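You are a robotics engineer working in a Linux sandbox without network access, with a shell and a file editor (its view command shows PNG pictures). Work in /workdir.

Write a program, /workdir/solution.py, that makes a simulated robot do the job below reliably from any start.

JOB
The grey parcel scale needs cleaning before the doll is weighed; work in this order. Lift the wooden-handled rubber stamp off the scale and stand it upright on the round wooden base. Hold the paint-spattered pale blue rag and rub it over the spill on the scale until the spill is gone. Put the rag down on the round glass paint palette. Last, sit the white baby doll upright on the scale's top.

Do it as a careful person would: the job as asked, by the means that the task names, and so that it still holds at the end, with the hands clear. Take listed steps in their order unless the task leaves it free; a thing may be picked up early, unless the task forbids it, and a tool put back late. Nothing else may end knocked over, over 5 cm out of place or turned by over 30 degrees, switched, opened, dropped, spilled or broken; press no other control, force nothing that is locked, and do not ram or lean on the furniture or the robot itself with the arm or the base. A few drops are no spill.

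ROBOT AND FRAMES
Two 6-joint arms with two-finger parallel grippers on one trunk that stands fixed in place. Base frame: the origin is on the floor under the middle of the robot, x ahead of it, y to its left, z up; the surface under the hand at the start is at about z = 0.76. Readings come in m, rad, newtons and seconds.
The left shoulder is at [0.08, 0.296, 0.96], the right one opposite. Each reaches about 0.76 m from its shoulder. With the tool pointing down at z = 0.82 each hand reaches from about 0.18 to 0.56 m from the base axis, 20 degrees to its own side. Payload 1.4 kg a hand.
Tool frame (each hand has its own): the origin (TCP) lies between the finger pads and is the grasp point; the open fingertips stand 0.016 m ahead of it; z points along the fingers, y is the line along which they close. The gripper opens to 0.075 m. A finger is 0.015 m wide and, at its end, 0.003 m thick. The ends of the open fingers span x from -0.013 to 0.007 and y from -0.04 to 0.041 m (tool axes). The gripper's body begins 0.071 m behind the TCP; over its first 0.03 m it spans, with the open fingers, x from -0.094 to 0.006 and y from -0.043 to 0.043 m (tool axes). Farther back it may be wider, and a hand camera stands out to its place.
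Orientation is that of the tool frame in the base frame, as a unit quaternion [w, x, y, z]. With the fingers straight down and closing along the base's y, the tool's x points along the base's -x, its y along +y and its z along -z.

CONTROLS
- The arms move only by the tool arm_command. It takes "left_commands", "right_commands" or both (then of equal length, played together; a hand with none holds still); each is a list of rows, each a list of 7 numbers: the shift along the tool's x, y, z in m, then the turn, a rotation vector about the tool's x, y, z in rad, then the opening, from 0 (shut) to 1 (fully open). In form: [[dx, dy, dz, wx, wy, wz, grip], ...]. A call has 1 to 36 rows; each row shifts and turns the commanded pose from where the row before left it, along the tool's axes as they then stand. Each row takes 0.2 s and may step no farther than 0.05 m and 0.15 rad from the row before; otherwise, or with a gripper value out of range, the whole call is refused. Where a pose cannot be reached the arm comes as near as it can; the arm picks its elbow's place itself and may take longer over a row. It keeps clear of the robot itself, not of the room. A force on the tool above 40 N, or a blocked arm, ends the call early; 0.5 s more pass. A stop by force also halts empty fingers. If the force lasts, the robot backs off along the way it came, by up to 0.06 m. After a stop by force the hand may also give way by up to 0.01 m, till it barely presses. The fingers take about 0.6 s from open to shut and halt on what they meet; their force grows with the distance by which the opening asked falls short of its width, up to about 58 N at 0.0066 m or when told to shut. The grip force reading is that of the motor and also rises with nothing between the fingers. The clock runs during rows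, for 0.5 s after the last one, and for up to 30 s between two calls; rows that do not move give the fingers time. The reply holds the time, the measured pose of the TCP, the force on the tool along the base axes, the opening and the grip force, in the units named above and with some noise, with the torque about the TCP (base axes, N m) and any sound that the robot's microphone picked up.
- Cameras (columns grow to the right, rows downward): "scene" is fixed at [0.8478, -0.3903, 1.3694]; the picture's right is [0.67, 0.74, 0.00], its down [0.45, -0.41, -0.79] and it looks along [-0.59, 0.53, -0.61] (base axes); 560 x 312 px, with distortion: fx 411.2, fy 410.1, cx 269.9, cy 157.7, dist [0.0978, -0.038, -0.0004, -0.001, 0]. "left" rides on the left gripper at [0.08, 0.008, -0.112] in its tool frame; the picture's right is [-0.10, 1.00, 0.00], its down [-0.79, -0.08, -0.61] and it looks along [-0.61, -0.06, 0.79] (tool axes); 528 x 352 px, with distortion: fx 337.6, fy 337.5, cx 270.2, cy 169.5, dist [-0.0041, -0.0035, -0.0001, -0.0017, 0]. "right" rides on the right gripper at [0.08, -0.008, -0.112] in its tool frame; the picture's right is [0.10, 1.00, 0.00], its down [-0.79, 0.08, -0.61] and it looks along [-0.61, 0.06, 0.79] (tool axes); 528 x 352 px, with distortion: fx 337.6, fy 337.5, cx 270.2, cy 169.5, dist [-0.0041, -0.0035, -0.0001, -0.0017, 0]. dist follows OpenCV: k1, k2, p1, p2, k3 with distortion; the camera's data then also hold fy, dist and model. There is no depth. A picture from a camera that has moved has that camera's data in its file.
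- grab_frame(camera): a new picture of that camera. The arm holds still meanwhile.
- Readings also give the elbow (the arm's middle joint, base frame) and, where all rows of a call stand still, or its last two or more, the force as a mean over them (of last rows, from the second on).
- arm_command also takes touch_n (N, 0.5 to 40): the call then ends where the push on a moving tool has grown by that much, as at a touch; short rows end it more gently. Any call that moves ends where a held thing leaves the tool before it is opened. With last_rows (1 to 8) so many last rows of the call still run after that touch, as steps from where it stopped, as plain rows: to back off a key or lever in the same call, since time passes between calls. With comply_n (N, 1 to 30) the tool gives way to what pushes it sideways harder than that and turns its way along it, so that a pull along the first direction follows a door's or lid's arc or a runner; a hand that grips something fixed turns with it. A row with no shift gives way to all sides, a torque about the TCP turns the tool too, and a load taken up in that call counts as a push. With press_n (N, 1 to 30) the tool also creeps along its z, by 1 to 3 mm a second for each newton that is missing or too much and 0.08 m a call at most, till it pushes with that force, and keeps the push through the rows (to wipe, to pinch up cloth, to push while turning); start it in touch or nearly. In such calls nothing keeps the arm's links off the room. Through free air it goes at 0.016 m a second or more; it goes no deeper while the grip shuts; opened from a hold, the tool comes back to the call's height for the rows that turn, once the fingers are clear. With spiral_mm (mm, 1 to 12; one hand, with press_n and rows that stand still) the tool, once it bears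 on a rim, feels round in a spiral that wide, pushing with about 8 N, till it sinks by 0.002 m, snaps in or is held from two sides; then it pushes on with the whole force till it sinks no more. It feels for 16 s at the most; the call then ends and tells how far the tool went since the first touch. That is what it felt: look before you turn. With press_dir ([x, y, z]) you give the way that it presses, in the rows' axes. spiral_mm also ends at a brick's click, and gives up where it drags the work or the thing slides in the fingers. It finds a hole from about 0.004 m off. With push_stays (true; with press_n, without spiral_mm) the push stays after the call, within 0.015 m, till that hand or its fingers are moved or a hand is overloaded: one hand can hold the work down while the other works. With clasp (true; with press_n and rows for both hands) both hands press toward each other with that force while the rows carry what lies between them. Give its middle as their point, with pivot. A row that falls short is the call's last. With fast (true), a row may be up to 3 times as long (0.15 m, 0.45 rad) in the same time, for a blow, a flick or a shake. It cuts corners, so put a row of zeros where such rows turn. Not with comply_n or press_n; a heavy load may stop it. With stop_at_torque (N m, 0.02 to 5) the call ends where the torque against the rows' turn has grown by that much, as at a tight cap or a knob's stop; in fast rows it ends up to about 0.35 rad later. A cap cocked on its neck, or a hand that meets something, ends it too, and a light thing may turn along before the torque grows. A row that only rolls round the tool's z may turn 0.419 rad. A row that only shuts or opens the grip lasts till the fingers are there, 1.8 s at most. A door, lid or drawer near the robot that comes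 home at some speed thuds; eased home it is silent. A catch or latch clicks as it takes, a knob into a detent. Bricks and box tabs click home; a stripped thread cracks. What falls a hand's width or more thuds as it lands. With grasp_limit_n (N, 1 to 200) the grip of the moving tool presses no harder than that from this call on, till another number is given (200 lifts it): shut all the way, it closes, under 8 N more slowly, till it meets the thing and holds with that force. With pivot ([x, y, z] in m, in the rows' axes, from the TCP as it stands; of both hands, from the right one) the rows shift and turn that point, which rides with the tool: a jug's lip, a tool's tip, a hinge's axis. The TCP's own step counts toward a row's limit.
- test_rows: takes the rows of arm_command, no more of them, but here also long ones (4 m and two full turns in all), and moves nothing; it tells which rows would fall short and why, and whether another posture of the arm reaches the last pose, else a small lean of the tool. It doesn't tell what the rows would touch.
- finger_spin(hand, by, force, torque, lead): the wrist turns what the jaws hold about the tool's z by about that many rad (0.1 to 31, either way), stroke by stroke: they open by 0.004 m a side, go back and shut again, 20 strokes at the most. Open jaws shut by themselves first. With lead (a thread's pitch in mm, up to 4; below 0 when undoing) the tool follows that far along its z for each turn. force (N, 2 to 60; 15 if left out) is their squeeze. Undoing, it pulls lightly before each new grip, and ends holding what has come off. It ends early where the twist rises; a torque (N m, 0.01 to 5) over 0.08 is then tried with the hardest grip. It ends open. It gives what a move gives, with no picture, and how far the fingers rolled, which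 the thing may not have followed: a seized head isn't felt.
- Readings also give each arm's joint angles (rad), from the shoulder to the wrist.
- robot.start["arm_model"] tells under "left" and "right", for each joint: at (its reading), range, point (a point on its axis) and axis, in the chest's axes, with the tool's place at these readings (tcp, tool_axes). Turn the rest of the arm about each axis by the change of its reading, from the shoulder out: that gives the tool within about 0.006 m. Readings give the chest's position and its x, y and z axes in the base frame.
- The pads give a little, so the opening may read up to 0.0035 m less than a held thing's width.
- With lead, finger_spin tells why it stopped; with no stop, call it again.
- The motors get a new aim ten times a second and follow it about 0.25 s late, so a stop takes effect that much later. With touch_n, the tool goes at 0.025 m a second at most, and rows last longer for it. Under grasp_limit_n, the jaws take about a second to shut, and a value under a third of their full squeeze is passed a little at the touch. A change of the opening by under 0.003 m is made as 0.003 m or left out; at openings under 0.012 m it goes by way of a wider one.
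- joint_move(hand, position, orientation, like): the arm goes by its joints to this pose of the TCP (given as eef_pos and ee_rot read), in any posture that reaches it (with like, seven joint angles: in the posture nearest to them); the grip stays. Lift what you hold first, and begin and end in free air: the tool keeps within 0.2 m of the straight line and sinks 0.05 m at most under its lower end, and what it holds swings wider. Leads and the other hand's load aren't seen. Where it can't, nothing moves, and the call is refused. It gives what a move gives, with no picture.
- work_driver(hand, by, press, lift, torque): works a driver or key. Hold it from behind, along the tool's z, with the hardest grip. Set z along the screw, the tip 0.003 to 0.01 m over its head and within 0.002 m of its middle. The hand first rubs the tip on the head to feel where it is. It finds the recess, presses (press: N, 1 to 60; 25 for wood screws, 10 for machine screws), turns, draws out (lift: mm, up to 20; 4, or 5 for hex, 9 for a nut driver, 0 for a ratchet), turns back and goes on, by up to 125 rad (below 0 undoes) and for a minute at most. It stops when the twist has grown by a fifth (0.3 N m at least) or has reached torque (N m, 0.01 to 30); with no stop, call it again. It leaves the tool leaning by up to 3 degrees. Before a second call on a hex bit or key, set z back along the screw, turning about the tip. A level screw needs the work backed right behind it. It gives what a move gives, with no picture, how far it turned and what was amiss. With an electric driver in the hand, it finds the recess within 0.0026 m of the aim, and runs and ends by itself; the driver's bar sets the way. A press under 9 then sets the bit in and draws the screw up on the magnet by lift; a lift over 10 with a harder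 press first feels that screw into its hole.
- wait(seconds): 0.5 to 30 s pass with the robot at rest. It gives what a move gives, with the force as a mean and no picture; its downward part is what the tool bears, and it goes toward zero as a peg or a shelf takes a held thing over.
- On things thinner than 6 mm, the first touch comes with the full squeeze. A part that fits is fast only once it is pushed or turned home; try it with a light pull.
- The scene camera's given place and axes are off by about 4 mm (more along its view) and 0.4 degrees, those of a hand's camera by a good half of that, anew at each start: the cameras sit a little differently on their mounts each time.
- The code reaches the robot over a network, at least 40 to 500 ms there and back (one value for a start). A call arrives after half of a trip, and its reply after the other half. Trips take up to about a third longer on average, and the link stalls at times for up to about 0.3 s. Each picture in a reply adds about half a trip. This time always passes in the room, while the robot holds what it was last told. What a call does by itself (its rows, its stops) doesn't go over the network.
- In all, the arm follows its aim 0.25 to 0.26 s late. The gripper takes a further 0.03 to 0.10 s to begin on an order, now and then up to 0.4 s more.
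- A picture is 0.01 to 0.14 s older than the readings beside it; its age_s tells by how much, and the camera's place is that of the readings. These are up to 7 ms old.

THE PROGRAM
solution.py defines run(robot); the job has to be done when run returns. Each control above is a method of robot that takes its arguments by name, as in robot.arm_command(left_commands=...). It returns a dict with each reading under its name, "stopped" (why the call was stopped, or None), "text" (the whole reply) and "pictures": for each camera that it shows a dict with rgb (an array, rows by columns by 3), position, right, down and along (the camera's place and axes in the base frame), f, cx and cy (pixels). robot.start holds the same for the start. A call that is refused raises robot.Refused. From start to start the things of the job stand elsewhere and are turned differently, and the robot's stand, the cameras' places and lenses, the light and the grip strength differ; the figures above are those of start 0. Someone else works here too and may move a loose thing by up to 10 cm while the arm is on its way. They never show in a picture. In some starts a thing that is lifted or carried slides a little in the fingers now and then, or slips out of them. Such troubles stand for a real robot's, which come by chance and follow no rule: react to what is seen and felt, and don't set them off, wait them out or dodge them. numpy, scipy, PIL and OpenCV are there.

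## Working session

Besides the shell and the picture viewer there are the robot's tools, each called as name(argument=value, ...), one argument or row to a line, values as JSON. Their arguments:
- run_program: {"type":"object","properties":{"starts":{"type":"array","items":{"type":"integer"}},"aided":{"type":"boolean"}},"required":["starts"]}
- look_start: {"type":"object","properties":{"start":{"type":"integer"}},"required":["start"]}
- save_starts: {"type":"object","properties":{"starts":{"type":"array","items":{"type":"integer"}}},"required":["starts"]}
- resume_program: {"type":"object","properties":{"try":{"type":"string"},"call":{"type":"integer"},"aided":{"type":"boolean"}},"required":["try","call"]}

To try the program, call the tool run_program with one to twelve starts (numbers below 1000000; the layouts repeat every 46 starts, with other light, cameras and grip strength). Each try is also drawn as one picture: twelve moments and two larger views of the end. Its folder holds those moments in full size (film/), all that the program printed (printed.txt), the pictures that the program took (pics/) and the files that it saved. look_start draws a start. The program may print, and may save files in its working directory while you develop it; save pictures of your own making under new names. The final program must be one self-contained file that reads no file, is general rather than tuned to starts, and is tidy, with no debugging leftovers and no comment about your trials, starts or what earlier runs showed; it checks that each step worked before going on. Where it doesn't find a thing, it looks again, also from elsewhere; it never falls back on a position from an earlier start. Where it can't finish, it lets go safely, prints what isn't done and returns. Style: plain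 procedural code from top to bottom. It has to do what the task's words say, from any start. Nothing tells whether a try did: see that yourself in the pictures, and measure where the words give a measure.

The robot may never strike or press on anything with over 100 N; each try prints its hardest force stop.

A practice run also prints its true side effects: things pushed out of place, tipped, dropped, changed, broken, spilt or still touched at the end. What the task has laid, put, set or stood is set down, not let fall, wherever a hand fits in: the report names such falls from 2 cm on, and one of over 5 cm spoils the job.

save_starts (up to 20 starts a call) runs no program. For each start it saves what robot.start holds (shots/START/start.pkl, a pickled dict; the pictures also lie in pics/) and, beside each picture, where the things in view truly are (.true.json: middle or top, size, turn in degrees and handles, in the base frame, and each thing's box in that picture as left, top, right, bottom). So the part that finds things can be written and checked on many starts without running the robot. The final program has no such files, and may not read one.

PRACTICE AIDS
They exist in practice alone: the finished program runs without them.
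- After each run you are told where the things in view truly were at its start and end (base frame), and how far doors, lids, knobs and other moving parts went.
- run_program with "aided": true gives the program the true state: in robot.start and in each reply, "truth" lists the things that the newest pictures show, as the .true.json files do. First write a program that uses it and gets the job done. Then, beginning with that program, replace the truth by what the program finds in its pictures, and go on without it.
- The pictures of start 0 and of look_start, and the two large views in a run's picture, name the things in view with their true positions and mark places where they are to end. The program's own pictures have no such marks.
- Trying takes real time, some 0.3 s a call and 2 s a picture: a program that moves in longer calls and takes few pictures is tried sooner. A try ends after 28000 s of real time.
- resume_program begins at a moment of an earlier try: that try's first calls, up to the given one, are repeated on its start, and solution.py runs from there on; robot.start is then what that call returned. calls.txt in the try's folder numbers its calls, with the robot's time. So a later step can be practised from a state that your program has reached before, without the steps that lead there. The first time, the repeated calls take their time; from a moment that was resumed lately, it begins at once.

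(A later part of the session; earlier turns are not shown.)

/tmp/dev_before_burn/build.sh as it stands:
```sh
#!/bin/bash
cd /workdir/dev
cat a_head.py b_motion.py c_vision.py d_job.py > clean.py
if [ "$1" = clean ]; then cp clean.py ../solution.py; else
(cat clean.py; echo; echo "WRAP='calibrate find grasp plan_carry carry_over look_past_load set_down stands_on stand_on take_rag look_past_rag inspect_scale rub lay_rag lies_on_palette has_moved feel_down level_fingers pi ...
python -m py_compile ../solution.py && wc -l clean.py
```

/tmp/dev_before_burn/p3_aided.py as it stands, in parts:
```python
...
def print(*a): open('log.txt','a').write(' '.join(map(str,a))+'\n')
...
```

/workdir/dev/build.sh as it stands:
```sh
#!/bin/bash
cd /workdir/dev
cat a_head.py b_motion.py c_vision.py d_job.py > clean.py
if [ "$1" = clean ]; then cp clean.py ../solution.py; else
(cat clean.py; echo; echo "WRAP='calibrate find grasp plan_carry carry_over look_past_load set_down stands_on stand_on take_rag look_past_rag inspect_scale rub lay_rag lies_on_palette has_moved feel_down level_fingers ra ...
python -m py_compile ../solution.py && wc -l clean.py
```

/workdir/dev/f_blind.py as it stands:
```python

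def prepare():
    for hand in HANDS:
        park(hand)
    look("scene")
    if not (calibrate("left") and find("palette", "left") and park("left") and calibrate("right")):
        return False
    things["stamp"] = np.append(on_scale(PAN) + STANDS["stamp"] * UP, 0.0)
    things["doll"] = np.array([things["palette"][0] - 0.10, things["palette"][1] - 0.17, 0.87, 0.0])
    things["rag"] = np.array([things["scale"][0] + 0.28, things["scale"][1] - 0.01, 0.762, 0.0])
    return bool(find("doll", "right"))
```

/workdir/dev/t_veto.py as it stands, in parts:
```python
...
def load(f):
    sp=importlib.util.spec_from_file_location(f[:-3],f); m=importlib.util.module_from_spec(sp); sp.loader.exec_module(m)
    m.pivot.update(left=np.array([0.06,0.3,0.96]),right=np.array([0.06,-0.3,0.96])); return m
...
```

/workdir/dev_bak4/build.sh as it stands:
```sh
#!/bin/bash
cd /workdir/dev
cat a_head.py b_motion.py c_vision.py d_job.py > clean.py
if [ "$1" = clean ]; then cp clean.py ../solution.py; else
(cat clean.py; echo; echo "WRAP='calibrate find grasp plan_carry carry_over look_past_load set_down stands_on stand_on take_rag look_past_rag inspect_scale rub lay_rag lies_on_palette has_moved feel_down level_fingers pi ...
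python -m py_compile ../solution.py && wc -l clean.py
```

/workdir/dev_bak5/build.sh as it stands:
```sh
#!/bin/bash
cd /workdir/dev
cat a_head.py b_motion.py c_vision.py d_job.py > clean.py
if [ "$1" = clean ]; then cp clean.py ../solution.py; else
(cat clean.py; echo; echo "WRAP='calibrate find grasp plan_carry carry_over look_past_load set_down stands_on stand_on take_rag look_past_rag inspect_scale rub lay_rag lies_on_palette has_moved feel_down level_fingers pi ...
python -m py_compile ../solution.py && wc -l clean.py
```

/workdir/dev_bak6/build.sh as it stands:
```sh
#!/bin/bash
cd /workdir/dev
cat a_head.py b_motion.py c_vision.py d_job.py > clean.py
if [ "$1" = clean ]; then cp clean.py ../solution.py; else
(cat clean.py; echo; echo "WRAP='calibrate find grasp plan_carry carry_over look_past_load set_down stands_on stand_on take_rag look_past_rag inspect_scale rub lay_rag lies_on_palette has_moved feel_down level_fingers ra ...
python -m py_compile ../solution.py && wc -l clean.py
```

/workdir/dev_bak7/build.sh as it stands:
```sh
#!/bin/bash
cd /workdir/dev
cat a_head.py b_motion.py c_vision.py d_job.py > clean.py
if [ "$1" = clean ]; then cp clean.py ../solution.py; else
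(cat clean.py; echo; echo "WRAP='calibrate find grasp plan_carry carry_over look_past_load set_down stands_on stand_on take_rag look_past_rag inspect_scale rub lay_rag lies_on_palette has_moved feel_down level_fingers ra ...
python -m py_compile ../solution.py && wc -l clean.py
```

```bash
cd /workdir/dev; sleep 45; ls -la veto*.pkl; cat o0.txt | tail -30; python - <<'E'
import pickle,collections,numpy as np
G=sum((pickle.load(open(f'veto{k}.pkl','rb')) for k in (0,1)),[])
c=collections.defaultdict(list)
for g in G: c[g[2],g[3],g[4],g[5]].append(g[6:])
for k,v in sorted(c.items()):
    v=np.array(v); print(k,len(v),'share max %.3f'%v[:,0].max(),'green %.4f..%.4f'%(v[:,1].min(),v[:,1].max()))
E
```

```text
('050_start3001', 26, 'doll', 'right', 'false', True, 0.0, -0.012524864636361599)
('050_start3003', 27, 'doll', 'right', 'false', True, 0.0, 0.00174138811416924)
('050_start3003', 37, 'doll', 'right', 'false', False, 0.1875, 0.01580168306827545)
('050_start3003', 41, 'doll', 'right', 'false', False, 0.1875, 0.014953020960092545)
('050_start3003', 45, 'doll', 'right', 'false', False, 0.20833333333333334, 0.01620250567793846)
('050_start3003', 49, 'doll', 'right', 'false', False, 0.19166666666666668, 0.01631380245089531)
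('050_start3003', 53, 'doll', 'right', 'false', False, 0.20416666666666666, 0.01684335246682167)
('050_start3005', 35, 'doll', 'right', 'false', True, 0.0, 0.004615733399987221)
('050_start3005', 39, 'doll', 'right', 'false', True, 0.0, 0.006095557939261198)
('057_start4069', 11, 'doll', 'right', 'false', False, 0.15, 0.004980981815606356)
('057_start6010', 6, 'doll', 'right', 'false', False, 0.3333333333333333, 0.00097662303596735)
('057_start6010', 9, 'doll', 'right', 'false', False, 0.3375, 0.0012803212739527225)
('057_start6010', 10, 'doll', 'right', 'false', False, 0.3458333333333333, 0.0017702770419418812)
('057_start6010', 58, 'doll', 'right', 'false', False, 0.15833333333333333, 0.005807728040963411)
('057_start6010', 64, 'doll', 'right', 'false', False, 0.2079207920792079, 0.006957388482987881)
('057_start6010', 68, 'doll', 'right', 'false', False, 0.1625, 0.010279027745127678)
('057_start6010', 74, 'doll', 'right', 'false', False, 0.18421052631578946, 0.006730986293405294)
('057_start6010', 80, 'doll', 'right', 'false', False, 0.2087378640776699, 0.0064297933131456375)ls: cannot access 'veto*.pkl': No such file or directory
Traceback (most recent call last):
  File "<stdin>", line 2, in <module>
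  File "<stdin>", line 2, in <genexpr>
FileNotFoundError: [Errno 2] No such file or directory: 'veto0.pkl'
```

```bash
cd /workdir/dev; (OMP_NUM_THREADS=1 nohup python t_veto.py 1 > o1.txt 2>&1 &); ./build.sh f_blind.py
```

```text
1219 clean.py
```

run_program(
  starts=[6033,6010,6040],
  aided=true,
)

```text
start 6033: the program ran to its end; ended at 252 s after 213 calls; force stops 0; side effects: none; picture: runs/058_start6033/film.png
truly, at the start (base frame, m): rubber stamp middle [0.509, 0.059, 0.817], turned 3.0 degrees; display base top [0.555, -0.183, 0.771], turned -66.0 degrees; paint rag middle [0.403, 0.308, 0.761], its own corners [[0.293, 0.401, 0.761], [0.308, 0.204, 0.761], [0.506, 0.218, 0.761], [0.491, 0.415, 0.761]], 100% lying open; glass lid palette middle [0.641, 0.302, 0.768], turned 90.0 degrees; baby doll middle [0.325, -0.243, 0.795], turned -10.0 degrees; parcel scale pan top [0.448, 0.07, 0.778], turned -90.0 degrees; doll head middle [0.325, -0.241, 0.86], turned to 0.0 degrees (shut 0.0, open 90.0); doll left arm middle [0.294, -0.219, 0.805], turned to -0.0 degrees (shut 0.0, open 60.0); parcel scale tare button middle [0.344, 0.015, 0.779], slid to -0.0 (shut 0.0, open 0.002); doll right arm middle [0.362, -0.231, 0.805], turned to -0.0 degrees (shut 0.0, open 60.0); doll left leg middle [0.305, -0.208, 0.771], turned to -0.0 degrees (shut 0.0, open 80.0); doll right leg middle [0.356, -0.217, 0.771], turned to 0.0 degrees (shut 0.0, open 80.0); parcel scale middle [0.43, 0.07, 0.769], turned -90.0 degrees; display base middle [0.555, -0.183, 0.766], turned -66.0 degrees; moss bag middle [0.679, 0.04, 0.77]; silicone finger cap middle [0.598, 0.458, 0.767], turned 161.0 degrees
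truly, at the end (base frame, m): rubber stamp middle [0.553, -0.183, 0.811], turned -24.0 degrees; display base top [0.555, -0.183, 0.771], turned -66.0 degrees; paint rag middle [0.638, 0.319, 0.786], its own corners [[0.603, 0.304, 0.775], [0.614, 0.299, 0.776], [0.67, 0.312, 0.775], [0.724, 0.342, 0.765]], 27% lying open; glass lid palette middle [0.641, 0.302, 0.768], turned 90.0 degrees; baby doll middle [0.459, 0.078, 0.813], turned 25.0 degrees; parcel scale pan top [0.448, 0.07, 0.778], turned -90.0 degrees; silicone finger cap middle [0.598, 0.458, 0.767], turned 161.0 degrees; doll left arm middle [0.42, 0.08, 0.823], turned to -0.0 degrees (shut 0.0, open 60.0); doll left leg middle [0.423, 0.096, 0.789], turned to 0.0 degrees (shut 0.0, open 80.0); doll head middle [0.458, 0.08, 0.878], turned to 0.1 degrees (shut 0.0, open 90.0); doll right leg middle [0.469, 0.117, 0.789], turned to 0.0 degrees (shut 0.0, open 80.0); doll right arm middle [0.483, 0.11, 0.823], turned to -0.0 degrees (shut 0.0, open 60.0)
truly, parts that move: doll head turns from 0 (shut) to 90 (open) degrees: 0 at the start, 0 to 0.1 on the way, 0.1 at the end; doll left arm turns from 0 (shut) to 60 (open) degrees: -0 at the start, -0 to -0 on the way, -0 at the end; parcel scale tare button slides from 0 (shut) to 2 (open) mm: -0 at the start, -0 to -0 on the way, -0 at the end; doll right arm turns from 0 (shut) to 60 (open) degrees: -0 at the start, -0 to -0 on the way, -0 at the end; doll left leg turns from 0 (shut) to 80 (open) degrees: -0 at the start, -0 to -0 on the way, 0 at the end; doll right leg turns from 0 (shut) to 80 (open) degrees: 0 at the start, 0 to 0 on the way, 0 at the end; glue gun trigger turns from 0 (shut) to 17 (open) degrees: -0 at the start, -0 to -0 on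 the way, -0 at the end
Done: find the things
Done: stand the stamp on the wooden base
Done: wipe the spill off the scale
Done: put the rag on the palette
Done: sit the doll on the scale

start 6010: the program ran to its end; ended at 255 s after 224 calls; force stops 0; side effects: none; picture: runs/058_start6010/film.png
truly, at the start (base frame, m): rubber stamp middle [0.341, 0.102, 0.817], turned 69.0 degrees; display base top [0.423, -0.159, 0.771], turned -36.0 degrees; paint rag middle [0.253, 0.358, 0.761], its own corners [[0.143, 0.451, 0.761], [0.158, 0.254, 0.761], [0.356, 0.268, 0.761], [0.341, 0.465, 0.761]], 100% lying open; glass lid palette middle [0.461, 0.359, 0.768], turned 92.0 degrees; baby doll middle [0.214, -0.162, 0.795], turned -138.0 degrees; parcel scale pan top [0.298, 0.12, 0.778], turned -90.0 degrees; doll head middle [0.215, -0.164, 0.86], turned to 0.0 degrees (shut 0.0, open 90.0); doll left arm middle [0.252, -0.152, 0.805], turned to -0.0 degrees (shut 0.0, open 60.0); parcel scale middle [0.28, 0.12, 0.769], turned -90.0 degrees; parcel scale tare button middle [0.194, 0.065, 0.779], slid to -0.0 (shut 0.0, open 0.002); doll left leg middle [0.254, -0.168, 0.771], turned to -0.0 degrees (shut 0.0, open 80.0); doll right arm middle [0.201, -0.199, 0.805], turned to -0.0 degrees (shut 0.0, open 60.0); doll right leg middle [0.216, -0.202, 0.771], turned to 0.0 degrees (shut 0.0, open 80.0); display base middle [0.423, -0.159, 0.766], turned -36.0 degrees; moss bag middle [0.529, 0.09, 0.77]; silicone finger cap middle [0.448, 0.507, 0.767], turned 161.0 degrees
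truly, at the end (base frame, m): rubber stamp middle [0.423, -0.162, 0.811], turned 35.0 degrees; display base top [0.423, -0.159, 0.771], turned -36.0 degrees; paint rag middle [0.462, 0.358, 0.786], its own corners [[0.495, 0.37, 0.775], [0.434, 0.346, 0.777], [0.437, 0.38, 0.775], [0.551, 0.385, 0.768]], 27% lying open; glass lid palette middle [0.461, 0.359, 0.768], turned 92.0 degrees; baby doll middle [0.3, 0.118, 0.813], turned -82.0 degrees; silicone finger cap middle [0.448, 0.507, 0.767], turned 161.0 degrees; doll left arm middle [0.313, 0.155, 0.823], turned to -0.0 degrees (shut 0.0, open 60.0); doll head middle [0.302, 0.119, 0.878], turned to 0.1 degrees (shut 0.0, open 90.0); silicone finger cap middle [0.5, 0.523, 0.767], turned -137.0 degrees; doll left leg middle [0.327, 0.148, 0.789], turned to 0.0 degrees (shut 0.0, open 80.0); parcel scale middle [0.28, 0.12, 0.769], turned -90.0 degrees; display base middle [0.423, -0.159, 0.766], turned -36.0 degrees; doll right arm middle [0.323, 0.087, 0.823], turned to -0.0 degrees (shut 0.0, open 60.0); silicone finger cap middle [0.53, 0.601, 0.767], turned -161.0 degrees; doll right leg middle [0.334, 0.097, 0.789], turned to 0.0 degrees (shut 0.0, open 80.0); parcel scale tare button middle [0.194, 0.065, 0.779], slid to -0.0 (shut 0.0, open 0.002)
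truly, parts that move: doll head turns from 0 (shut) to 90 (open) degrees: 0 at the start, 0 to 0.1 on the way, 0.1 at the end; doll left arm turns from 0 (shut) to 60 (open) degrees: -0 at the start, -0 to -0 on the way, -0 at the end; parcel scale tare button slides from 0 (shut) to 2 (open) mm: -0 at the start, -0 to -0 on the way, -0 at the end; doll left leg turns from 0 (shut) to 80 (open) degrees: -0 at the start, -0 to -0 on the way, 0 at the end; doll right arm turns from 0 (shut) to 60 (open) degrees: -0 at the start, -0 to -0 on the way, -0 at the end; doll right leg turns from 0 (shut) to 80 (open) degrees: 0 at the start, 0 to 0 on the way, 0 at the end; glue gun trigger turns from 0 (shut) to 17 (open) degrees: -0 at the start, -0 to -0 on the way, -0 at the end
Done: find the things
Done: stand the stamp on the wooden base
Done: wipe the spill off the scale
Done: put the rag on the palette
Done: sit the doll on the scale

start 6040: the program ran to its end; ended at 288 s after 232 calls; force stops 0; side effects: none; picture: runs/058_start6040/film.png
truly, at the start (base frame, m): rubber stamp middle [0.335, 0.109, 0.817], turned -86.0 degrees; display base top [0.545, -0.071, 0.771], turned -89.0 degrees; paint rag middle [0.253, 0.358, 0.761], its own corners [[0.143, 0.451, 0.761], [0.158, 0.254, 0.761], [0.356, 0.268, 0.761], [0.341, 0.465, 0.761]], 100% lying open; glass lid palette middle [0.467, 0.365, 0.768], turned 172.0 degrees; baby doll middle [0.211, -0.113, 0.795], turned -76.0 degrees; parcel scale pan top [0.298, 0.12, 0.778], turned -90.0 degrees; doll head middle [0.213, -0.113, 0.86], turned to 0.0 degrees (shut 0.0, open 90.0); doll left arm middle [0.22, -0.075, 0.805], turned to -0.0 degrees (shut 0.0, open 60.0);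 doll right arm middle [0.237, -0.142, 0.805], turned to -0.0 degrees (shut 0.0, open 60.0); doll left leg middle [0.235, -0.081, 0.771], turned to -0.0 degrees (shut 0.0, open 80.0); doll right leg middle [0.247, -0.13, 0.771], turned to 0.0 degrees (shut 0.0, open 80.0); parcel scale tare button middle [0.194, 0.065, 0.779], slid to -0.0 (shut 0.0, open 0.002); parcel scale middle [0.28, 0.12, 0.769], turned -90.0 degrees; display base middle [0.545, -0.071, 0.766], turned -89.0 degrees; moss bag middle [0.529, 0.09, 0.77]; silicone finger cap middle [0.448, 0.507, 0.767], turned 161.0 degrees
truly, at the end (base frame, m): rubber stamp middle [0.539, -0.076, 0.811], turned -117.0 degrees; display base top [0.545, -0.071, 0.771], turned -88.0 degrees; paint rag middle [0.468, 0.358, 0.789], its own corners [[0.507, 0.353, 0.774], [0.456, 0.389, 0.778], [0.408, 0.325, 0.77], [0.501, 0.39, 0.775]], 23% lying open; glass lid palette middle [0.467, 0.365, 0.768], turned 172.0 degrees; baby doll middle [0.29, 0.102, 0.813], turned -51.0 degrees; parcel scale pan top [0.298, 0.12, 0.778], turned -90.0 degrees; silicone finger cap middle [0.448, 0.507, 0.767], turned 161.0 degrees; doll left arm middle [0.283, 0.141, 0.823], turned to -0.0 degrees (shut 0.0, open 60.0); doll head middle [0.292, 0.103, 0.878], turned to -0.0 degrees (shut 0.0, open 90.0); doll left leg middle [0.298, 0.141, 0.789], turned to 0.0 degrees (shut 0.0, open 80.0); silicone finger cap middle [0.5, 0.523, 0.767], turned -137.0 degrees; parcel scale middle [0.28, 0.12, 0.769], turned -90.0 degrees; doll right arm middle [0.326, 0.087, 0.823], turned to -0.0 degrees (shut 0.0, open 60.0); doll right leg middle [0.33, 0.102, 0.789], turned to 0.0 degrees (shut 0.0, open 80.0); silicone finger cap middle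 [0.53, 0.601, 0.767], turned -161.0 degrees; glue gun trigger middle [0.563, 0.649, 0.777], turned to -0.0 degrees (shut 0.0, open 17.0)
truly, parts that move: doll head turns from 0 (shut) to 90 (open) degrees: 0 at the start, 0 to 0 on the way, -0 at the end; doll left arm turns from 0 (shut) to 60 (open) degrees: -0 at the start, -0 to -0 on the way, -0 at the end; doll right arm turns from 0 (shut) to 60 (open) degrees: -0 at the start, -0 to -0 on the way, -0 at the end; doll left leg turns from 0 (shut) to 80 (open) degrees: -0 at the start, -0 to -0 on the way, 0 at the end; doll right leg turns from 0 (shut) to 80 (open) degrees: 0 at the start, 0 to 0 on the way, 0 at the end; parcel scale tare button slides from 0 (shut) to 2 (open) mm: -0 at the start, -0 to -0 on the way, -0 at the end; glue gun stand turns from 70 (shut) to 0 (open) degrees: 0 at the start, 0 to 0 on the way, 0 at the end; glue gun trigger turns from 0 (shut) to 17 (open) degrees: -0 at the start, -0 to -0 on the way, -0 at the end
Done: find the things
Done: stand the stamp on the wooden base
Done: wipe the spill off the scale
Done: put the rag on the palette
Done: sit the doll on the scale
```

```bash
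cd /workdir/dev; ./build.sh clean; for i in $(seq 55); do [ -f veto0.pkl -a -f veto1.pkl ] && break; sleep 10; done; ls -la veto*.pkl; python - <<'E'
import pickle,collections,numpy as np
G=sum((pickle.load(open(f'veto{k}.pkl','rb')) for k in (0,1)),[])
c=collections.defaultdict(list)
for g in G: c[g[2],g[3],g[4],g[5]].append(g[6:])
for k,v in sorted(c.items()):
    v=np.array(v); print(k,len(v),'share max %.3f'%v[:,0].max(),'green %.4f..%.4f'%(v[:,1].min(),v[:,1].max()))
print([g for g in G if not g[5] and g[4]!='false'])
E
```

```text
1219 clean.py
-rw-r--r-- 1 agent agent 22423 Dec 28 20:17 veto0.pkl
-rw-r--r-- 1 agent agent 22944 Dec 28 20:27 veto1.pkl
('doll', 'right', '?', True) 182 share max 0.000 green -0.0224..-0.0100
('doll', 'right', 'false', False) 22 share max 0.346 green 0.0010..0.0168
('doll', 'right', 'false', True) 18 share max 0.000 green -0.0125..0.0061
('doll', 'right', 'true', True) 697 share max 0.004 green -0.0249..-0.0050
('doll', 'scene', '?', True) 24 share max 0.000 green -0.0132..-0.0029
('doll', 'scene', 'false', True) 1 share max 0.000 green -0.0099..-0.0099
('doll', 'scene', 'true', True) 83 share max 0.000 green -0.0129..0.0017
('fallen doll', 'left', 'true', True) 49 share max 0.004 green -0.0193..-0.0108
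('fallen doll', 'right', 'true', True) 88 share max 0.000 green -0.0197..-0.0058
[]
```

```bash
cd /workdir; cmp solution.py dev/clean.py && echo same; cp solution.py solution_clean_v4.py; grep -n "truth\|open(\|pickle\|import " solution.py; python -m pyflakes solution.py 2>&1 | head; python -c "print([s%46 for s in range(7000,7048,4)])"
```

```text
same
7:import functools
8:import itertools
10:import cv2
11:import numpy as np
12:from scipy.optimize import least_squares
13:from scipy.spatial.transform import Rotation
python3.13: No module named pyflakes
[8, 12, 16, 20, 24, 28, 32, 36, 40, 44, 2, 6]
```

run_program(
  starts=[7000,7004,7008,7012,7016,7020,7024,7028,7032,7036,7040,7044],
)

```text
start 7000: the program ran to its end; ended at 261 s after 204 calls; force stops 0; side effects: none; picture: runs/059_start7000/film.png
truly, at the start (base frame, m): rubber stamp middle [0.416, 0.079, 0.817], turned 15.0 degrees; display base top [0.459, -0.21, 0.771], turned 145.0 degrees; paint rag middle [0.303, 0.308, 0.761], its own corners [[0.193, 0.401, 0.761], [0.208, 0.204, 0.761], [0.406, 0.218, 0.761], [0.391, 0.415, 0.761]], 100% lying open; glass lid palette middle [0.543, 0.276, 0.768], turned 172.0 degrees; baby doll middle [0.25, -0.112, 0.795], turned 6.0 degrees; parcel scale pan top [0.348, 0.07, 0.778], turned -90.0 degrees; doll head middle [0.25, -0.11, 0.86], turned to 0.0 degrees (shut 0.0, open 90.0); doll right arm middle [0.283, -0.09, 0.805], turned to -0.0 degrees (shut 0.0, open 60.0); parcel scale tare button middle [0.244, 0.015, 0.779], slid to -0.0 (shut 0.0, open 0.002); doll right leg middle [0.272, -0.078, 0.771], turned to 0.0 degrees (shut 0.0, open 80.0); doll left leg middle [0.221, -0.084, 0.771], turned to 0.0 degrees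 (shut 0.0, open 80.0); parcel scale middle [0.33, 0.07, 0.769], turned -90.0 degrees; display base middle [0.459, -0.21, 0.766], turned 145.0 degrees; silicone finger cap middle [0.498, 0.458, 0.767], turned 161.0 degrees; moss bag middle [0.579, 0.04, 0.77]; silicone finger cap middle [0.55, 0.473, 0.767], turned -137.0 degrees
truly, at the end (base frame, m): rubber stamp middle [0.452, -0.213, 0.811], turned -19.0 degrees; display base top [0.459, -0.21, 0.771], turned 145.0 degrees; paint rag middle [0.543, 0.308, 0.786], its own corners [[0.535, 0.316, 0.774], [0.506, 0.29, 0.777], [0.601, 0.289, 0.775], [0.604, 0.303, 0.772]], 22% lying open; glass lid palette middle [0.543, 0.276, 0.768], turned 172.0 degrees; baby doll middle [0.353, 0.073, 0.813], turned 16.0 degrees; parcel scale pan top [0.348, 0.07, 0.778], turned -90.0 degrees; silicone finger cap middle [0.498, 0.458, 0.767], turned 161.0 degrees; doll head middle [0.353, 0.075, 0.878], turned to -2.9 degrees (shut 0.0, open 90.0); silicone finger cap middle [0.55, 0.473, 0.767], turned -137.0 degrees; doll left arm middle [0.315, 0.081, 0.823], turned to -0.0 degrees (shut 0.0, open 60.0); doll right arm middle [0.382, 0.1, 0.823], turned to -0.0 degrees (shut 0.0, open 60.0); doll right leg middle [0.369, 0.11, 0.789], turned to 0.0 degrees (shut 0.0, open 80.0); display base middle [0.459, -0.21, 0.766], turned 145.0 degrees; parcel scale middle [0.33, 0.07, 0.769], turned -90.0 degrees; silicone finger cap middle [0.58, 0.551, 0.767], turned -161.0 degrees
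truly, parts that move: doll head turns from 0 (shut) to 90 (open) degrees: 0 at the start, -2.9 to 0 on the way, -2.9 at the end; doll right arm turns from 0 (shut) to 60 (open) degrees: -0 at the start, -0 to -0 on the way, -0 at the end; parcel scale tare button slides from 0 (shut) to 2 (open) mm: -0 at the start, -0 to -0 on the way, -0 at the end; doll right leg turns from 0 (shut) to 80 (open) degrees: 0 at the start, 0 to 0 on the way, 0 at the end; doll left leg turns from 0 (shut) to 80 (open) degrees: 0 at the start, 0 to 0 on the way, 0 at the end; doll left arm turns from 0 (shut) to 60 (open) degrees: -0 at the start, -0 to -0 on the way, -0 at the end; glue gun trigger turns from 0 (shut) to 17 (open) degrees: -0 at the start, -0 to -0 on the way, -0 at the end
Done: find the things
Done: stand the stamp on the wooden base
Done: wipe the spill off the scale
Done: put the rag on the palette
Done: sit the doll on the scale

start 7004: the program ran to its end; ended at 226 s after 178 calls; force stops 0; side effects: none; picture: runs/059_start7004/film.png
truly, at the start (base frame, m): rubber stamp middle [0.381, 0.123, 0.817], turned 68.0 degrees; display base top [0.588, -0.044, 0.771], turned 18.0 degrees; paint rag middle [0.303, 0.358, 0.761], its own corners [[0.193, 0.451, 0.761], [0.208, 0.254, 0.761], [0.406, 0.268, 0.761], [0.391, 0.465, 0.761]], 100% lying open; glass lid palette middle [0.545, 0.357, 0.768], turned -96.0 degrees; baby doll middle [0.283, -0.184, 0.795], turned 134.0 degrees; parcel scale pan top [0.348, 0.12, 0.778], turned -90.0 degrees; parcel scale tare button middle [0.244, 0.065, 0.779], slid to -0.0 (shut 0.0, open 0.002); doll head middle [0.281, -0.185, 0.86], turned to 0.0 degrees (shut 0.0, open 90.0); doll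 right arm middle [0.246, -0.172, 0.805], turned to -0.0 degrees (shut 0.0, open 60.0); parcel scale middle [0.33, 0.12, 0.769], turned -90.0 degrees; doll right leg middle [0.243, -0.187, 0.771], turned to -0.0 degrees (shut 0.0, open 80.0); doll left arm middle [0.294, -0.222, 0.805], turned to -0.0 degrees (shut 0.0, open 60.0); doll left leg middle [0.278, -0.224, 0.771], turned to -0.0 degrees (shut 0.0, open 80.0); display base middle [0.588, -0.044, 0.766], turned 18.0 degrees; moss bag middle [0.579, 0.09, 0.77]; silicone finger cap middle [0.498, 0.507, 0.767], turned 161.0 degrees
truly, at the end (base frame, m): rubber stamp middle [0.593, -0.042, 0.811], turned 41.0 degrees; display base top [0.588, -0.044, 0.771], turned 18.0 degrees; paint rag middle [0.542, 0.362, 0.789], its own corners [[0.514, 0.378, 0.775], [0.517, 0.323, 0.774], [0.594, 0.35, 0.774], [0.602, 0.38, 0.773]], 22% lying open; glass lid palette middle [0.545, 0.357, 0.768], turned -96.0 degrees; baby doll middle [0.352, 0.122, 0.813], turned 164.0 degrees; parcel scale pan top [0.348, 0.12, 0.778], turned -90.0 degrees; silicone finger cap middle [0.498, 0.507, 0.767], turned 161.0 degrees; doll head middle [0.351, 0.12, 0.878], turned to -0.1 degrees (shut 0.0, open 90.0); doll right arm middle [0.314, 0.114, 0.823], turned to -0.0 degrees (shut 0.0, open 60.0); silicone finger cap middle [0.55, 0.523, 0.767], turned -137.0 degrees; parcel scale middle [0.33, 0.12, 0.769], turned -90.0 degrees; doll left arm middle [0.38, 0.095, 0.823], turned to -0.0 degrees (shut 0.0, open 60.0); doll left leg middle [0.368, 0.085, 0.789], turned to 0.0 degrees (shut 0.0, open 80.0); silicone finger cap middle [0.58, 0.601, 0.767], turned -161.0 degrees
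truly, parts that move: parcel scale tare button slides from 0 (shut) to 2 (open) mm: -0 at the start, -0 to -0 on the way, -0 at the end; doll head turns from 0 (shut) to 90 (open) degrees: 0 at the start, -0.1 to 0 on the way, -0.1 at the end; doll right arm turns from 0 (shut) to 60 (open) degrees: -0 at the start, -0 to -0 on the way, -0 at the end; doll right leg turns from 0 (shut) to 80 (open) degrees: -0 at the start, -0 to -0 on the way, 0 at the end; doll left arm turns from 0 (shut) to 60 (open) degrees: -0 at the start, -0 to -0 on the way, -0 at the end; doll left leg turns from 0 (shut) to 80 (open) degrees: -0 at the start, -0 to -0 on the way, 0 at the end; glue gun switch slides from 0 (shut) to 8 (open) mm: 8 at the start, 8 to 8 on the way, 8 at the end
Done: find the things
Done: stand the stamp on the wooden base
Done: wipe the spill off the scale
Done: put the rag on the palette
Done: sit the doll on the scale

start 7008: the program ran to its end; ended at 296 s after 183 calls; force stops 0; side effects: none; picture: runs/059_start7008/film.png
truly, at the start (base frame, m): rubber stamp middle [0.348, 0.17, 0.817], turned -90.0 degrees; display base top [0.449, -0.116, 0.771], turned 121.0 degrees; paint rag middle [0.253, 0.408, 0.761], its own corners [[0.143, 0.501, 0.761], [0.158, 0.304, 0.761], [0.356, 0.318, 0.761], [0.341, 0.515, 0.761]], 100% lying open; glass lid palette middle [0.487, 0.415, 0.768], turned 167.0 degrees; baby doll middle [0.29, -0.023, 0.795], turned 32.0 degrees; parcel scale pan top [0.298, 0.17, 0.778], turned -90.0 degrees; doll head middle [0.289, -0.021, 0.86], turned to -0.0 degrees (shut 0.0, open 90.0); doll left arm middle [0.251, -0.025, 0.805], turned to -0.0 degrees (shut 0.0, open 60.0); doll right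 arm middle [0.31, 0.011, 0.805], turned to -0.0 degrees (shut 0.0, open 60.0); doll left leg middle [0.252, -0.01, 0.771], turned to -0.0 degrees (shut 0.0, open 80.0); doll right leg middle [0.295, 0.017, 0.771], turned to -0.0 degrees (shut 0.0, open 80.0); parcel scale tare button middle [0.194, 0.115, 0.779], slid to -0.0 (shut 0.0, open 0.002); parcel scale middle [0.28, 0.17, 0.769], turned -90.0 degrees; silicone finger cap middle [0.448, 0.557, 0.767], turned 161.0 degrees; display base middle [0.449, -0.116, 0.766], turned 121.0 degrees; silicone finger cap middle [0.5, 0.573, 0.767], turned -137.0 degrees
truly, at the end (base frame, m): rubber stamp middle [0.454, -0.116, 0.811], turned -104.0 degrees; display base top [0.449, -0.116, 0.771], turned 121.0 degrees; paint rag middle [0.476, 0.438, 0.784], its own corners [[0.532, 0.439, 0.773], [0.386, 0.42, 0.761], [0.436, 0.427, 0.773], [0.535, 0.432, 0.773]], 28% lying open; glass lid palette middle [0.487, 0.415, 0.768], turned 167.0 degrees; baby doll middle [0.303, 0.18, 0.813], turned 47.0 degrees; parcel scale pan top [0.298, 0.17, 0.778], turned -90.0 degrees; doll right arm middle [0.314, 0.218, 0.823], turned to -0.0 degrees (shut 0.0, open 60.0); doll head middle [0.302, 0.182, 0.878], turned to -3.1 degrees (shut 0.0, open 90.0); doll right leg middle [0.298, 0.22, 0.789], turned to -0.0 degrees (shut 0.0, open 80.0); doll left arm middle [0.266, 0.168, 0.823], turned to -0.0 degrees (shut 0.0, open 60.0); silicone finger cap middle [0.448, 0.557, 0.767], turned 161.0 degrees; parcel scale middle [0.28, 0.17, 0.769], turned -90.0 degrees; silicone finger cap middle [0.5, 0.573, 0.767], turned -137.0 degrees; parcel scale tare button middle [0.194, 0.115, 0.779], slid to -0.0 (shut 0.0, open 0.002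); silicone finger cap middle [0.53, 0.651, 0.767], turned -161.0 degrees
truly, parts that move: doll head turns from 0 (shut) to 90 (open) degrees: -0 at the start, -3.1 to -0 on the way, -3.1 at the end; doll left arm turns from 0 (shut) to 60 (open) degrees: -0 at the start, -0 to -0 on the way, -0 at the end; doll right arm turns from 0 (shut) to 60 (open) degrees: -0 at the start, -0 to -0 on the way, -0 at the end; doll left leg turns from 0 (shut) to 80 (open) degrees: -0 at the start, -0 to -0 on the way, -0 at the end; doll right leg turns from 0 (shut) to 80 (open) degrees: -0 at the start, -0 to -0 on the way, -0 at the end; parcel scale tare button slides from 0 (shut) to 2 (open) mm: -0 at the start, -0 to -0 on the way, -0 at the end; glue gun trigger turns from 0 (shut) to 17 (open) degrees: -0 at the start, -0 to -0 on the way, -0 at the end; loaded glue stick slides from 0 (shut) to 110 (open) mm: 0 at the start, 0 to 0 on the way, 0 at the end
Done: find the things
Done: stand the stamp on the wooden base
Done: wipe the spill off the scale
Done: put the rag on the palette
Done: sit the doll on the scale

start 7012: the program ran to its end; ended at 262 s after 180 calls; force stops 0; side effects: none; picture: runs/059_start7012/film.png
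truly, at the start (base frame, m): rubber stamp middle [0.385, 0.124, 0.817], turned -126.0 degrees; display base top [0.614, -0.122, 0.771], turned -95.0 degrees; paint rag middle [0.303, 0.358, 0.761], its own corners [[0.193, 0.451, 0.761], [0.208, 0.254, 0.761], [0.406, 0.268, 0.761], [0.391, 0.465, 0.761]], 100% lying open; glass lid palette middle [0.513, 0.39, 0.768], turned -178.0 degrees; baby doll middle [0.219, -0.078, 0.795], turned -114.0 degrees; parcel scale pan top [0.348, 0.12, 0.778], turned -90.0 degrees; doll head middle [0.221, -0.079, 0.86], turned to -0.0 degrees (shut 0.0, open 90.0); doll left arm middle [0.25, -0.054, 0.805], turned to -0.0 degrees (shut 0.0, open 60.0); doll right arm middle [0.222, -0.117, 0.805], turned to -0.0 degrees (shut 0.0, open 60.0); doll left leg middle [0.258, -0.067, 0.771], turned to -0.0 degrees (shut 0.0, open 80.0); parcel scale tare button middle [0.244, 0.065, 0.779], slid to -0.0 (shut 0.0, open 0.002); doll right leg middle [0.237, -0.114, 0.771], turned to -0.0 degrees (shut 0.0, open 80.0); parcel scale middle [0.33, 0.12, 0.769], turned -90.0 degrees; silicone finger cap middle [0.498, 0.507, 0.767], turned 161.0 degrees; moss bag middle [0.579, 0.09, 0.77]; display base middle [0.614, -0.122, 0.766], turned -95.0 degrees
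truly, at the end (base frame, m): rubber stamp middle [0.616, -0.123, 0.811], turned -161.0 degrees; display base top [0.614, -0.122, 0.771], turned -95.0 degrees; paint rag middle [0.515, 0.39, 0.786], its own corners [[0.432, 0.364, 0.771], [0.512, 0.335, 0.774], [0.523, 0.426, 0.775], [0.549, 0.457, 0.771]], 28% lying open; glass lid palette middle [0.513, 0.39, 0.768], turned -178.0 degrees; baby doll middle [0.349, 0.113, 0.813], turned -95.0 degrees; silicone finger cap middle [0.498, 0.507, 0.767], turned 161.0 degrees; doll left arm middle [0.37, 0.146, 0.823], turned to -0.0 degrees (shut 0.0, open 60.0); doll head middle [0.351, 0.113, 0.878], turned to -0.1 degrees (shut 0.0, open 90.0); doll left leg middle [0.382, 0.136, 0.789], turned to -0.0 degrees (shut 0.0, open 80.0); parcel scale middle [0.33, 0.12, 0.769], turned -90.0 degrees; doll right arm middle [0.364, 0.077, 0.823], turned to -0.0 degrees (shut 0.0, open 60.0); parcel scale tare button middle [0.244, 0.065, 0.779], slid to -0.0 (shut 0.0, open 0.002); doll right leg middle [0.378, 0.085, 0.789], turned to 0.0 degrees (shut 0.0, open 80.0); silicone finger cap middle [0.58, 0.601, 0.767], turned -161.0 degrees
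truly, parts that move: doll head turns from 0 (shut) to 90 (open) degrees: -0 at the start, -0.1 to -0 on the way, -0.1 at the end; doll left arm turns from 0 (shut) to 60 (open) degrees: -0 at the start, -0 to -0 on the way, -0 at the end; doll right arm turns from 0 (shut) to 60 (open) degrees: -0 at the start, -0 to -0 on the way, -0 at the end; doll left leg turns from 0 (shut) to 80 (open) degrees: -0 at the start, -0 to -0 on the way, -0 at the end; parcel scale tare button slides from 0 (shut) to 2 (open) mm: -0 at the start, -0 to -0 on the way, -0 at the end; doll right leg turns from 0 (shut) to 80 (open) degrees: -0 at the start, -0 to -0 on the way, 0 at the end; glue gun stand turns from 70 (shut) to 0 (open) degrees: 0 at the start, 0 to 0 on the way, 0 at the end
Done: find the things
Done: stand the stamp on the wooden base
Done: wipe the spill off the scale
Done: put the rag on the palette
Done: sit the doll on the scale

start 7016: the program ran to its end; ended at 297 s after 183 calls; force stops 0; side effects: none; picture: runs/059_start7016/film.png
truly, at the start (base frame, m): rubber stamp middle [0.398, 0.102, 0.817], turned 160.0 degrees; display base top [0.468, -0.165, 0.771], turned 147.0 degrees; paint rag middle [0.303, 0.358, 0.761], its own corners [[0.193, 0.451, 0.761], [0.208, 0.254, 0.761], [0.406, 0.268, 0.761], [0.391, 0.465, 0.761]], 100% lying open; glass lid palette middle [0.528, 0.34, 0.768], turned -111.0 degrees; baby doll middle [0.265, -0.046, 0.795], turned -161.0 degrees; parcel scale pan top [0.348, 0.12, 0.778], turned -90.0 degrees; doll head middle [0.266, -0.048, 0.86], turned to -0.0 degrees (shut 0.0, open 90.0); doll left arm middle [0.304, -0.052, 0.805], turned to -0.0 degrees (shut 0.0, open 60.0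); doll right arm middle [0.238, -0.075, 0.805], turned to -0.0 degrees (shut 0.0, open 60.0); doll left leg middle [0.299, -0.067, 0.771], turned to -0.0 degrees (shut 0.0, open 80.0); doll right leg middle [0.251, -0.084, 0.771], turned to -0.0 degrees (shut 0.0, open 80.0); parcel scale tare button middle [0.244, 0.065, 0.779], slid to -0.0 (shut 0.0, open 0.002); parcel scale middle [0.33, 0.12, 0.769], turned -90.0 degrees; display base middle [0.468, -0.165, 0.766], turned 147.0 degrees; silicone finger cap middle [0.498, 0.507, 0.767], turned 161.0 degrees; moss bag middle [0.579, 0.09, 0.77]
truly, at the end (base frame, m): rubber stamp middle [0.469, -0.167, 0.811], turned 129.0 degrees; display base top [0.468, -0.165, 0.771], turned 147.0 degrees; paint rag middle [0.53, 0.339, 0.785], its own corners [[0.46, 0.378, 0.775], [0.502, 0.291, 0.782], [0.582, 0.337, 0.773], [0.594, 0.338, 0.771]], 28% lying open; glass lid palette middle [0.528, 0.34, 0.768], turned -111.0 degrees; baby doll middle [0.348, 0.12, 0.813], turned -155.0 degrees; parcel scale pan top [0.348, 0.12, 0.778], turned -90.0 degrees; doll head middle [0.348, 0.118, 0.878], turned to -0.1 degrees (shut 0.0, open 90.0); silicone finger cap middle [0.498, 0.507, 0.767], turned 161.0 degrees; doll left arm middle [0.387, 0.118, 0.823], turned to -0.0 degrees (shut 0.0, open 60.0); doll right arm middle [0.324, 0.089, 0.823], turned to -0.0 degrees (shut 0.0, open 60.0); parcel scale middle [0.33, 0.12, 0.769], turned -90.0 degrees; silicone finger cap middle [0.55, 0.523, 0.767], turned -137.0 degrees; doll left leg middle [0.384, 0.103, 0.789], turned to 0.0 degrees (shut 0.0, open 80.0); doll right leg middle [0.338, 0.081, 0.789], turned to 0.0 degrees (shut 0.0, open 80.0); parcel scale tare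 button middle [0.244, 0.065, 0.779], slid to -0.0 (shut 0.0, open 0.002); display base middle [0.468, -0.165, 0.766], turned 147.0 degrees
truly, parts that move: doll head turns from 0 (shut) to 90 (open) degrees: -0 at the start, -0.1 to -0 on the way, -0.1 at the end; doll left arm turns from 0 (shut) to 60 (open) degrees: -0 at the start, -0 to -0 on the way, -0 at the end; doll right arm turns from 0 (shut) to 60 (open) degrees: -0 at the start, -0 to -0 on the way, -0 at the end; doll left leg turns from 0 (shut) to 80 (open) degrees: -0 at the start, -0 to -0 on the way, 0 at the end; doll right leg turns from 0 (shut) to 80 (open) degrees: -0 at the start, -0 to -0 on the way, 0 at the end; parcel scale tare button slides from 0 (shut) to 2 (open) mm: -0 at the start, -0 to -0 on the way, -0 at the end; glue gun trigger turns from 0 (shut) to 17 (open) degrees: -0 at the start, -0 to -0 on the way, -0 at the end
Done: find the things
Done: stand the stamp on the wooden base
Done: wipe the spill off the scale
Done: put the rag on the palette
Done: sit the doll on the scale

start 7020: the program ran to its end; ended at 316 s after 287 calls; force stops 0; side effects: doll tipped; picture: runs/059_start7020/film.png
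truly, at the start (base frame, m): rubber stamp middle [0.342, 0.085, 0.817], turned 108.0 degrees; display base top [0.445, -0.134, 0.771], turned -94.0 degrees; paint rag middle [0.253, 0.308, 0.761], its own corners [[0.143, 0.401, 0.761], [0.158, 0.204, 0.761], [0.356, 0.218, 0.761], [0.341, 0.415, 0.761]], 100% lying open; glass lid palette middle [0.452, 0.292, 0.768], turned 178.0 degrees; baby doll middle [0.212, -0.187, 0.795], turned -23.0 degrees; parcel scale pan top [0.298, 0.07, 0.778], turned -90.0 degrees; doll head middle [0.212, -0.185, 0.86], turned to 0.0 degrees (shut 0.0, open 90.0); parcel scale middle [0.28, 0.07, 0.769], turned -90.0 degrees; doll left arm middle [0.187, -0.157, 0.805], turned to -0.0 degrees (shut 0.0, open 60.0); doll right arm middle [0.251, -0.184, 0.805], turned to -0.0 degrees (shut 0.0, open 60.0); doll left leg middle [0.2, -0.149, 0.771], turned to -0.0 degrees (shut 0.0, open 80.0); doll right leg middle [0.247, -0.168, 0.771], turned to -0.0 degrees (shut 0.0, open 80.0); display base middle [0.445, -0.134, 0.766], turned -94.0 degrees; moss bag middle [0.529, 0.04, 0.77]; silicone finger cap middle [0.448, 0.457, 0.767], turned 161.0 degrees; silicone finger cap middle [0.5, 0.473, 0.767], turned -137.0 degrees
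truly, at the end (base frame, m): rubber stamp middle [0.444, -0.139, 0.811], turned 79.0 degrees; display base top [0.445, -0.134, 0.771], turned -94.0 degrees; paint rag middle [0.461, 0.308, 0.785], its own corners [[0.412, 0.28, 0.775], [0.434, 0.301, 0.78], [0.534, 0.285, 0.768], [0.533, 0.302, 0.769]], 27% lying open; glass lid palette middle [0.452, 0.292, 0.768], turned 178.0 degrees; baby doll middle [0.213, -0.25, 0.785], turned 1.0 degrees; doll head middle [0.213, -0.314, 0.793], turned to 2.5 degrees (shut 0.0, open 90.0); doll right arm middle [0.242, -0.257, 0.812], turned to -0.0 degrees (shut 0.0, open 60.0); doll right leg middle [0.231, -0.222, 0.819], turned to 0.0 degrees (shut 0.0, open 80.0); doll left leg middle [0.181, -0.223, 0.806], turned to 0.0 degrees (shut 0.0, open 80.0); silicone finger cap middle [0.448, 0.457, 0.767], turned 161.0 degrees; silicone finger cap middle [0.5, 0.473, 0.767], turned -137.0 degrees; silicone finger cap middle [0.53, 0.551, 0.767], turned -161.0 degrees; glue gun trigger middle [0.563, 0.599, 0.777], turned to -0.0 degrees (shut 0.0, open 17.0); parcel scale middle [0.28, 0.07, 0.769], turned -90.0 degrees; hot glue gun middle [0.579, 0.592, 0.777], turned -30.0 degrees; display base middle [0.445, -0.134, 0.766], turned -94.0 degrees
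truly, parts that move: doll head turns from 0 (shut) to 90 (open) degrees: 0 at the start, 0 to 2.5 on the way, 2.5 at the end; doll left arm turns from 0 (shut) to 60 (open) degrees: -0 at the start, -0 to -0 on the way, -0 at the end; doll right arm turns from 0 (shut) to 60 (open) degrees: -0 at the start, -0 to -0 on the way, -0 at the end; doll left leg turns from 0 (shut) to 80 (open) degrees: -0 at the start, -0 to -0 on the way, 0 at the end; doll right leg turns from 0 (shut) to 80 (open) degrees: -0 at the start, -0 to -0 on the way, 0 at the end; glue gun trigger turns from 0 (shut) to 17 (open) degrees: -0 at the start, -0 to -0 on the way, -0 at the end; parcel scale tare button slides from 0 (shut) to 2 (open) mm: -0 at the start, -0 to -0 on the way, -0 at the end
Done: find the things
Done: stand the stamp on the wooden base
Done: wipe the spill off the scale
Done: put the rag on the palette
Not done: sit the doll on the scale

start 7024: the program ran to its end; ended at 201 s after 163 calls; force stops 0; side effects: none; picture: runs/059_start7024/film.png
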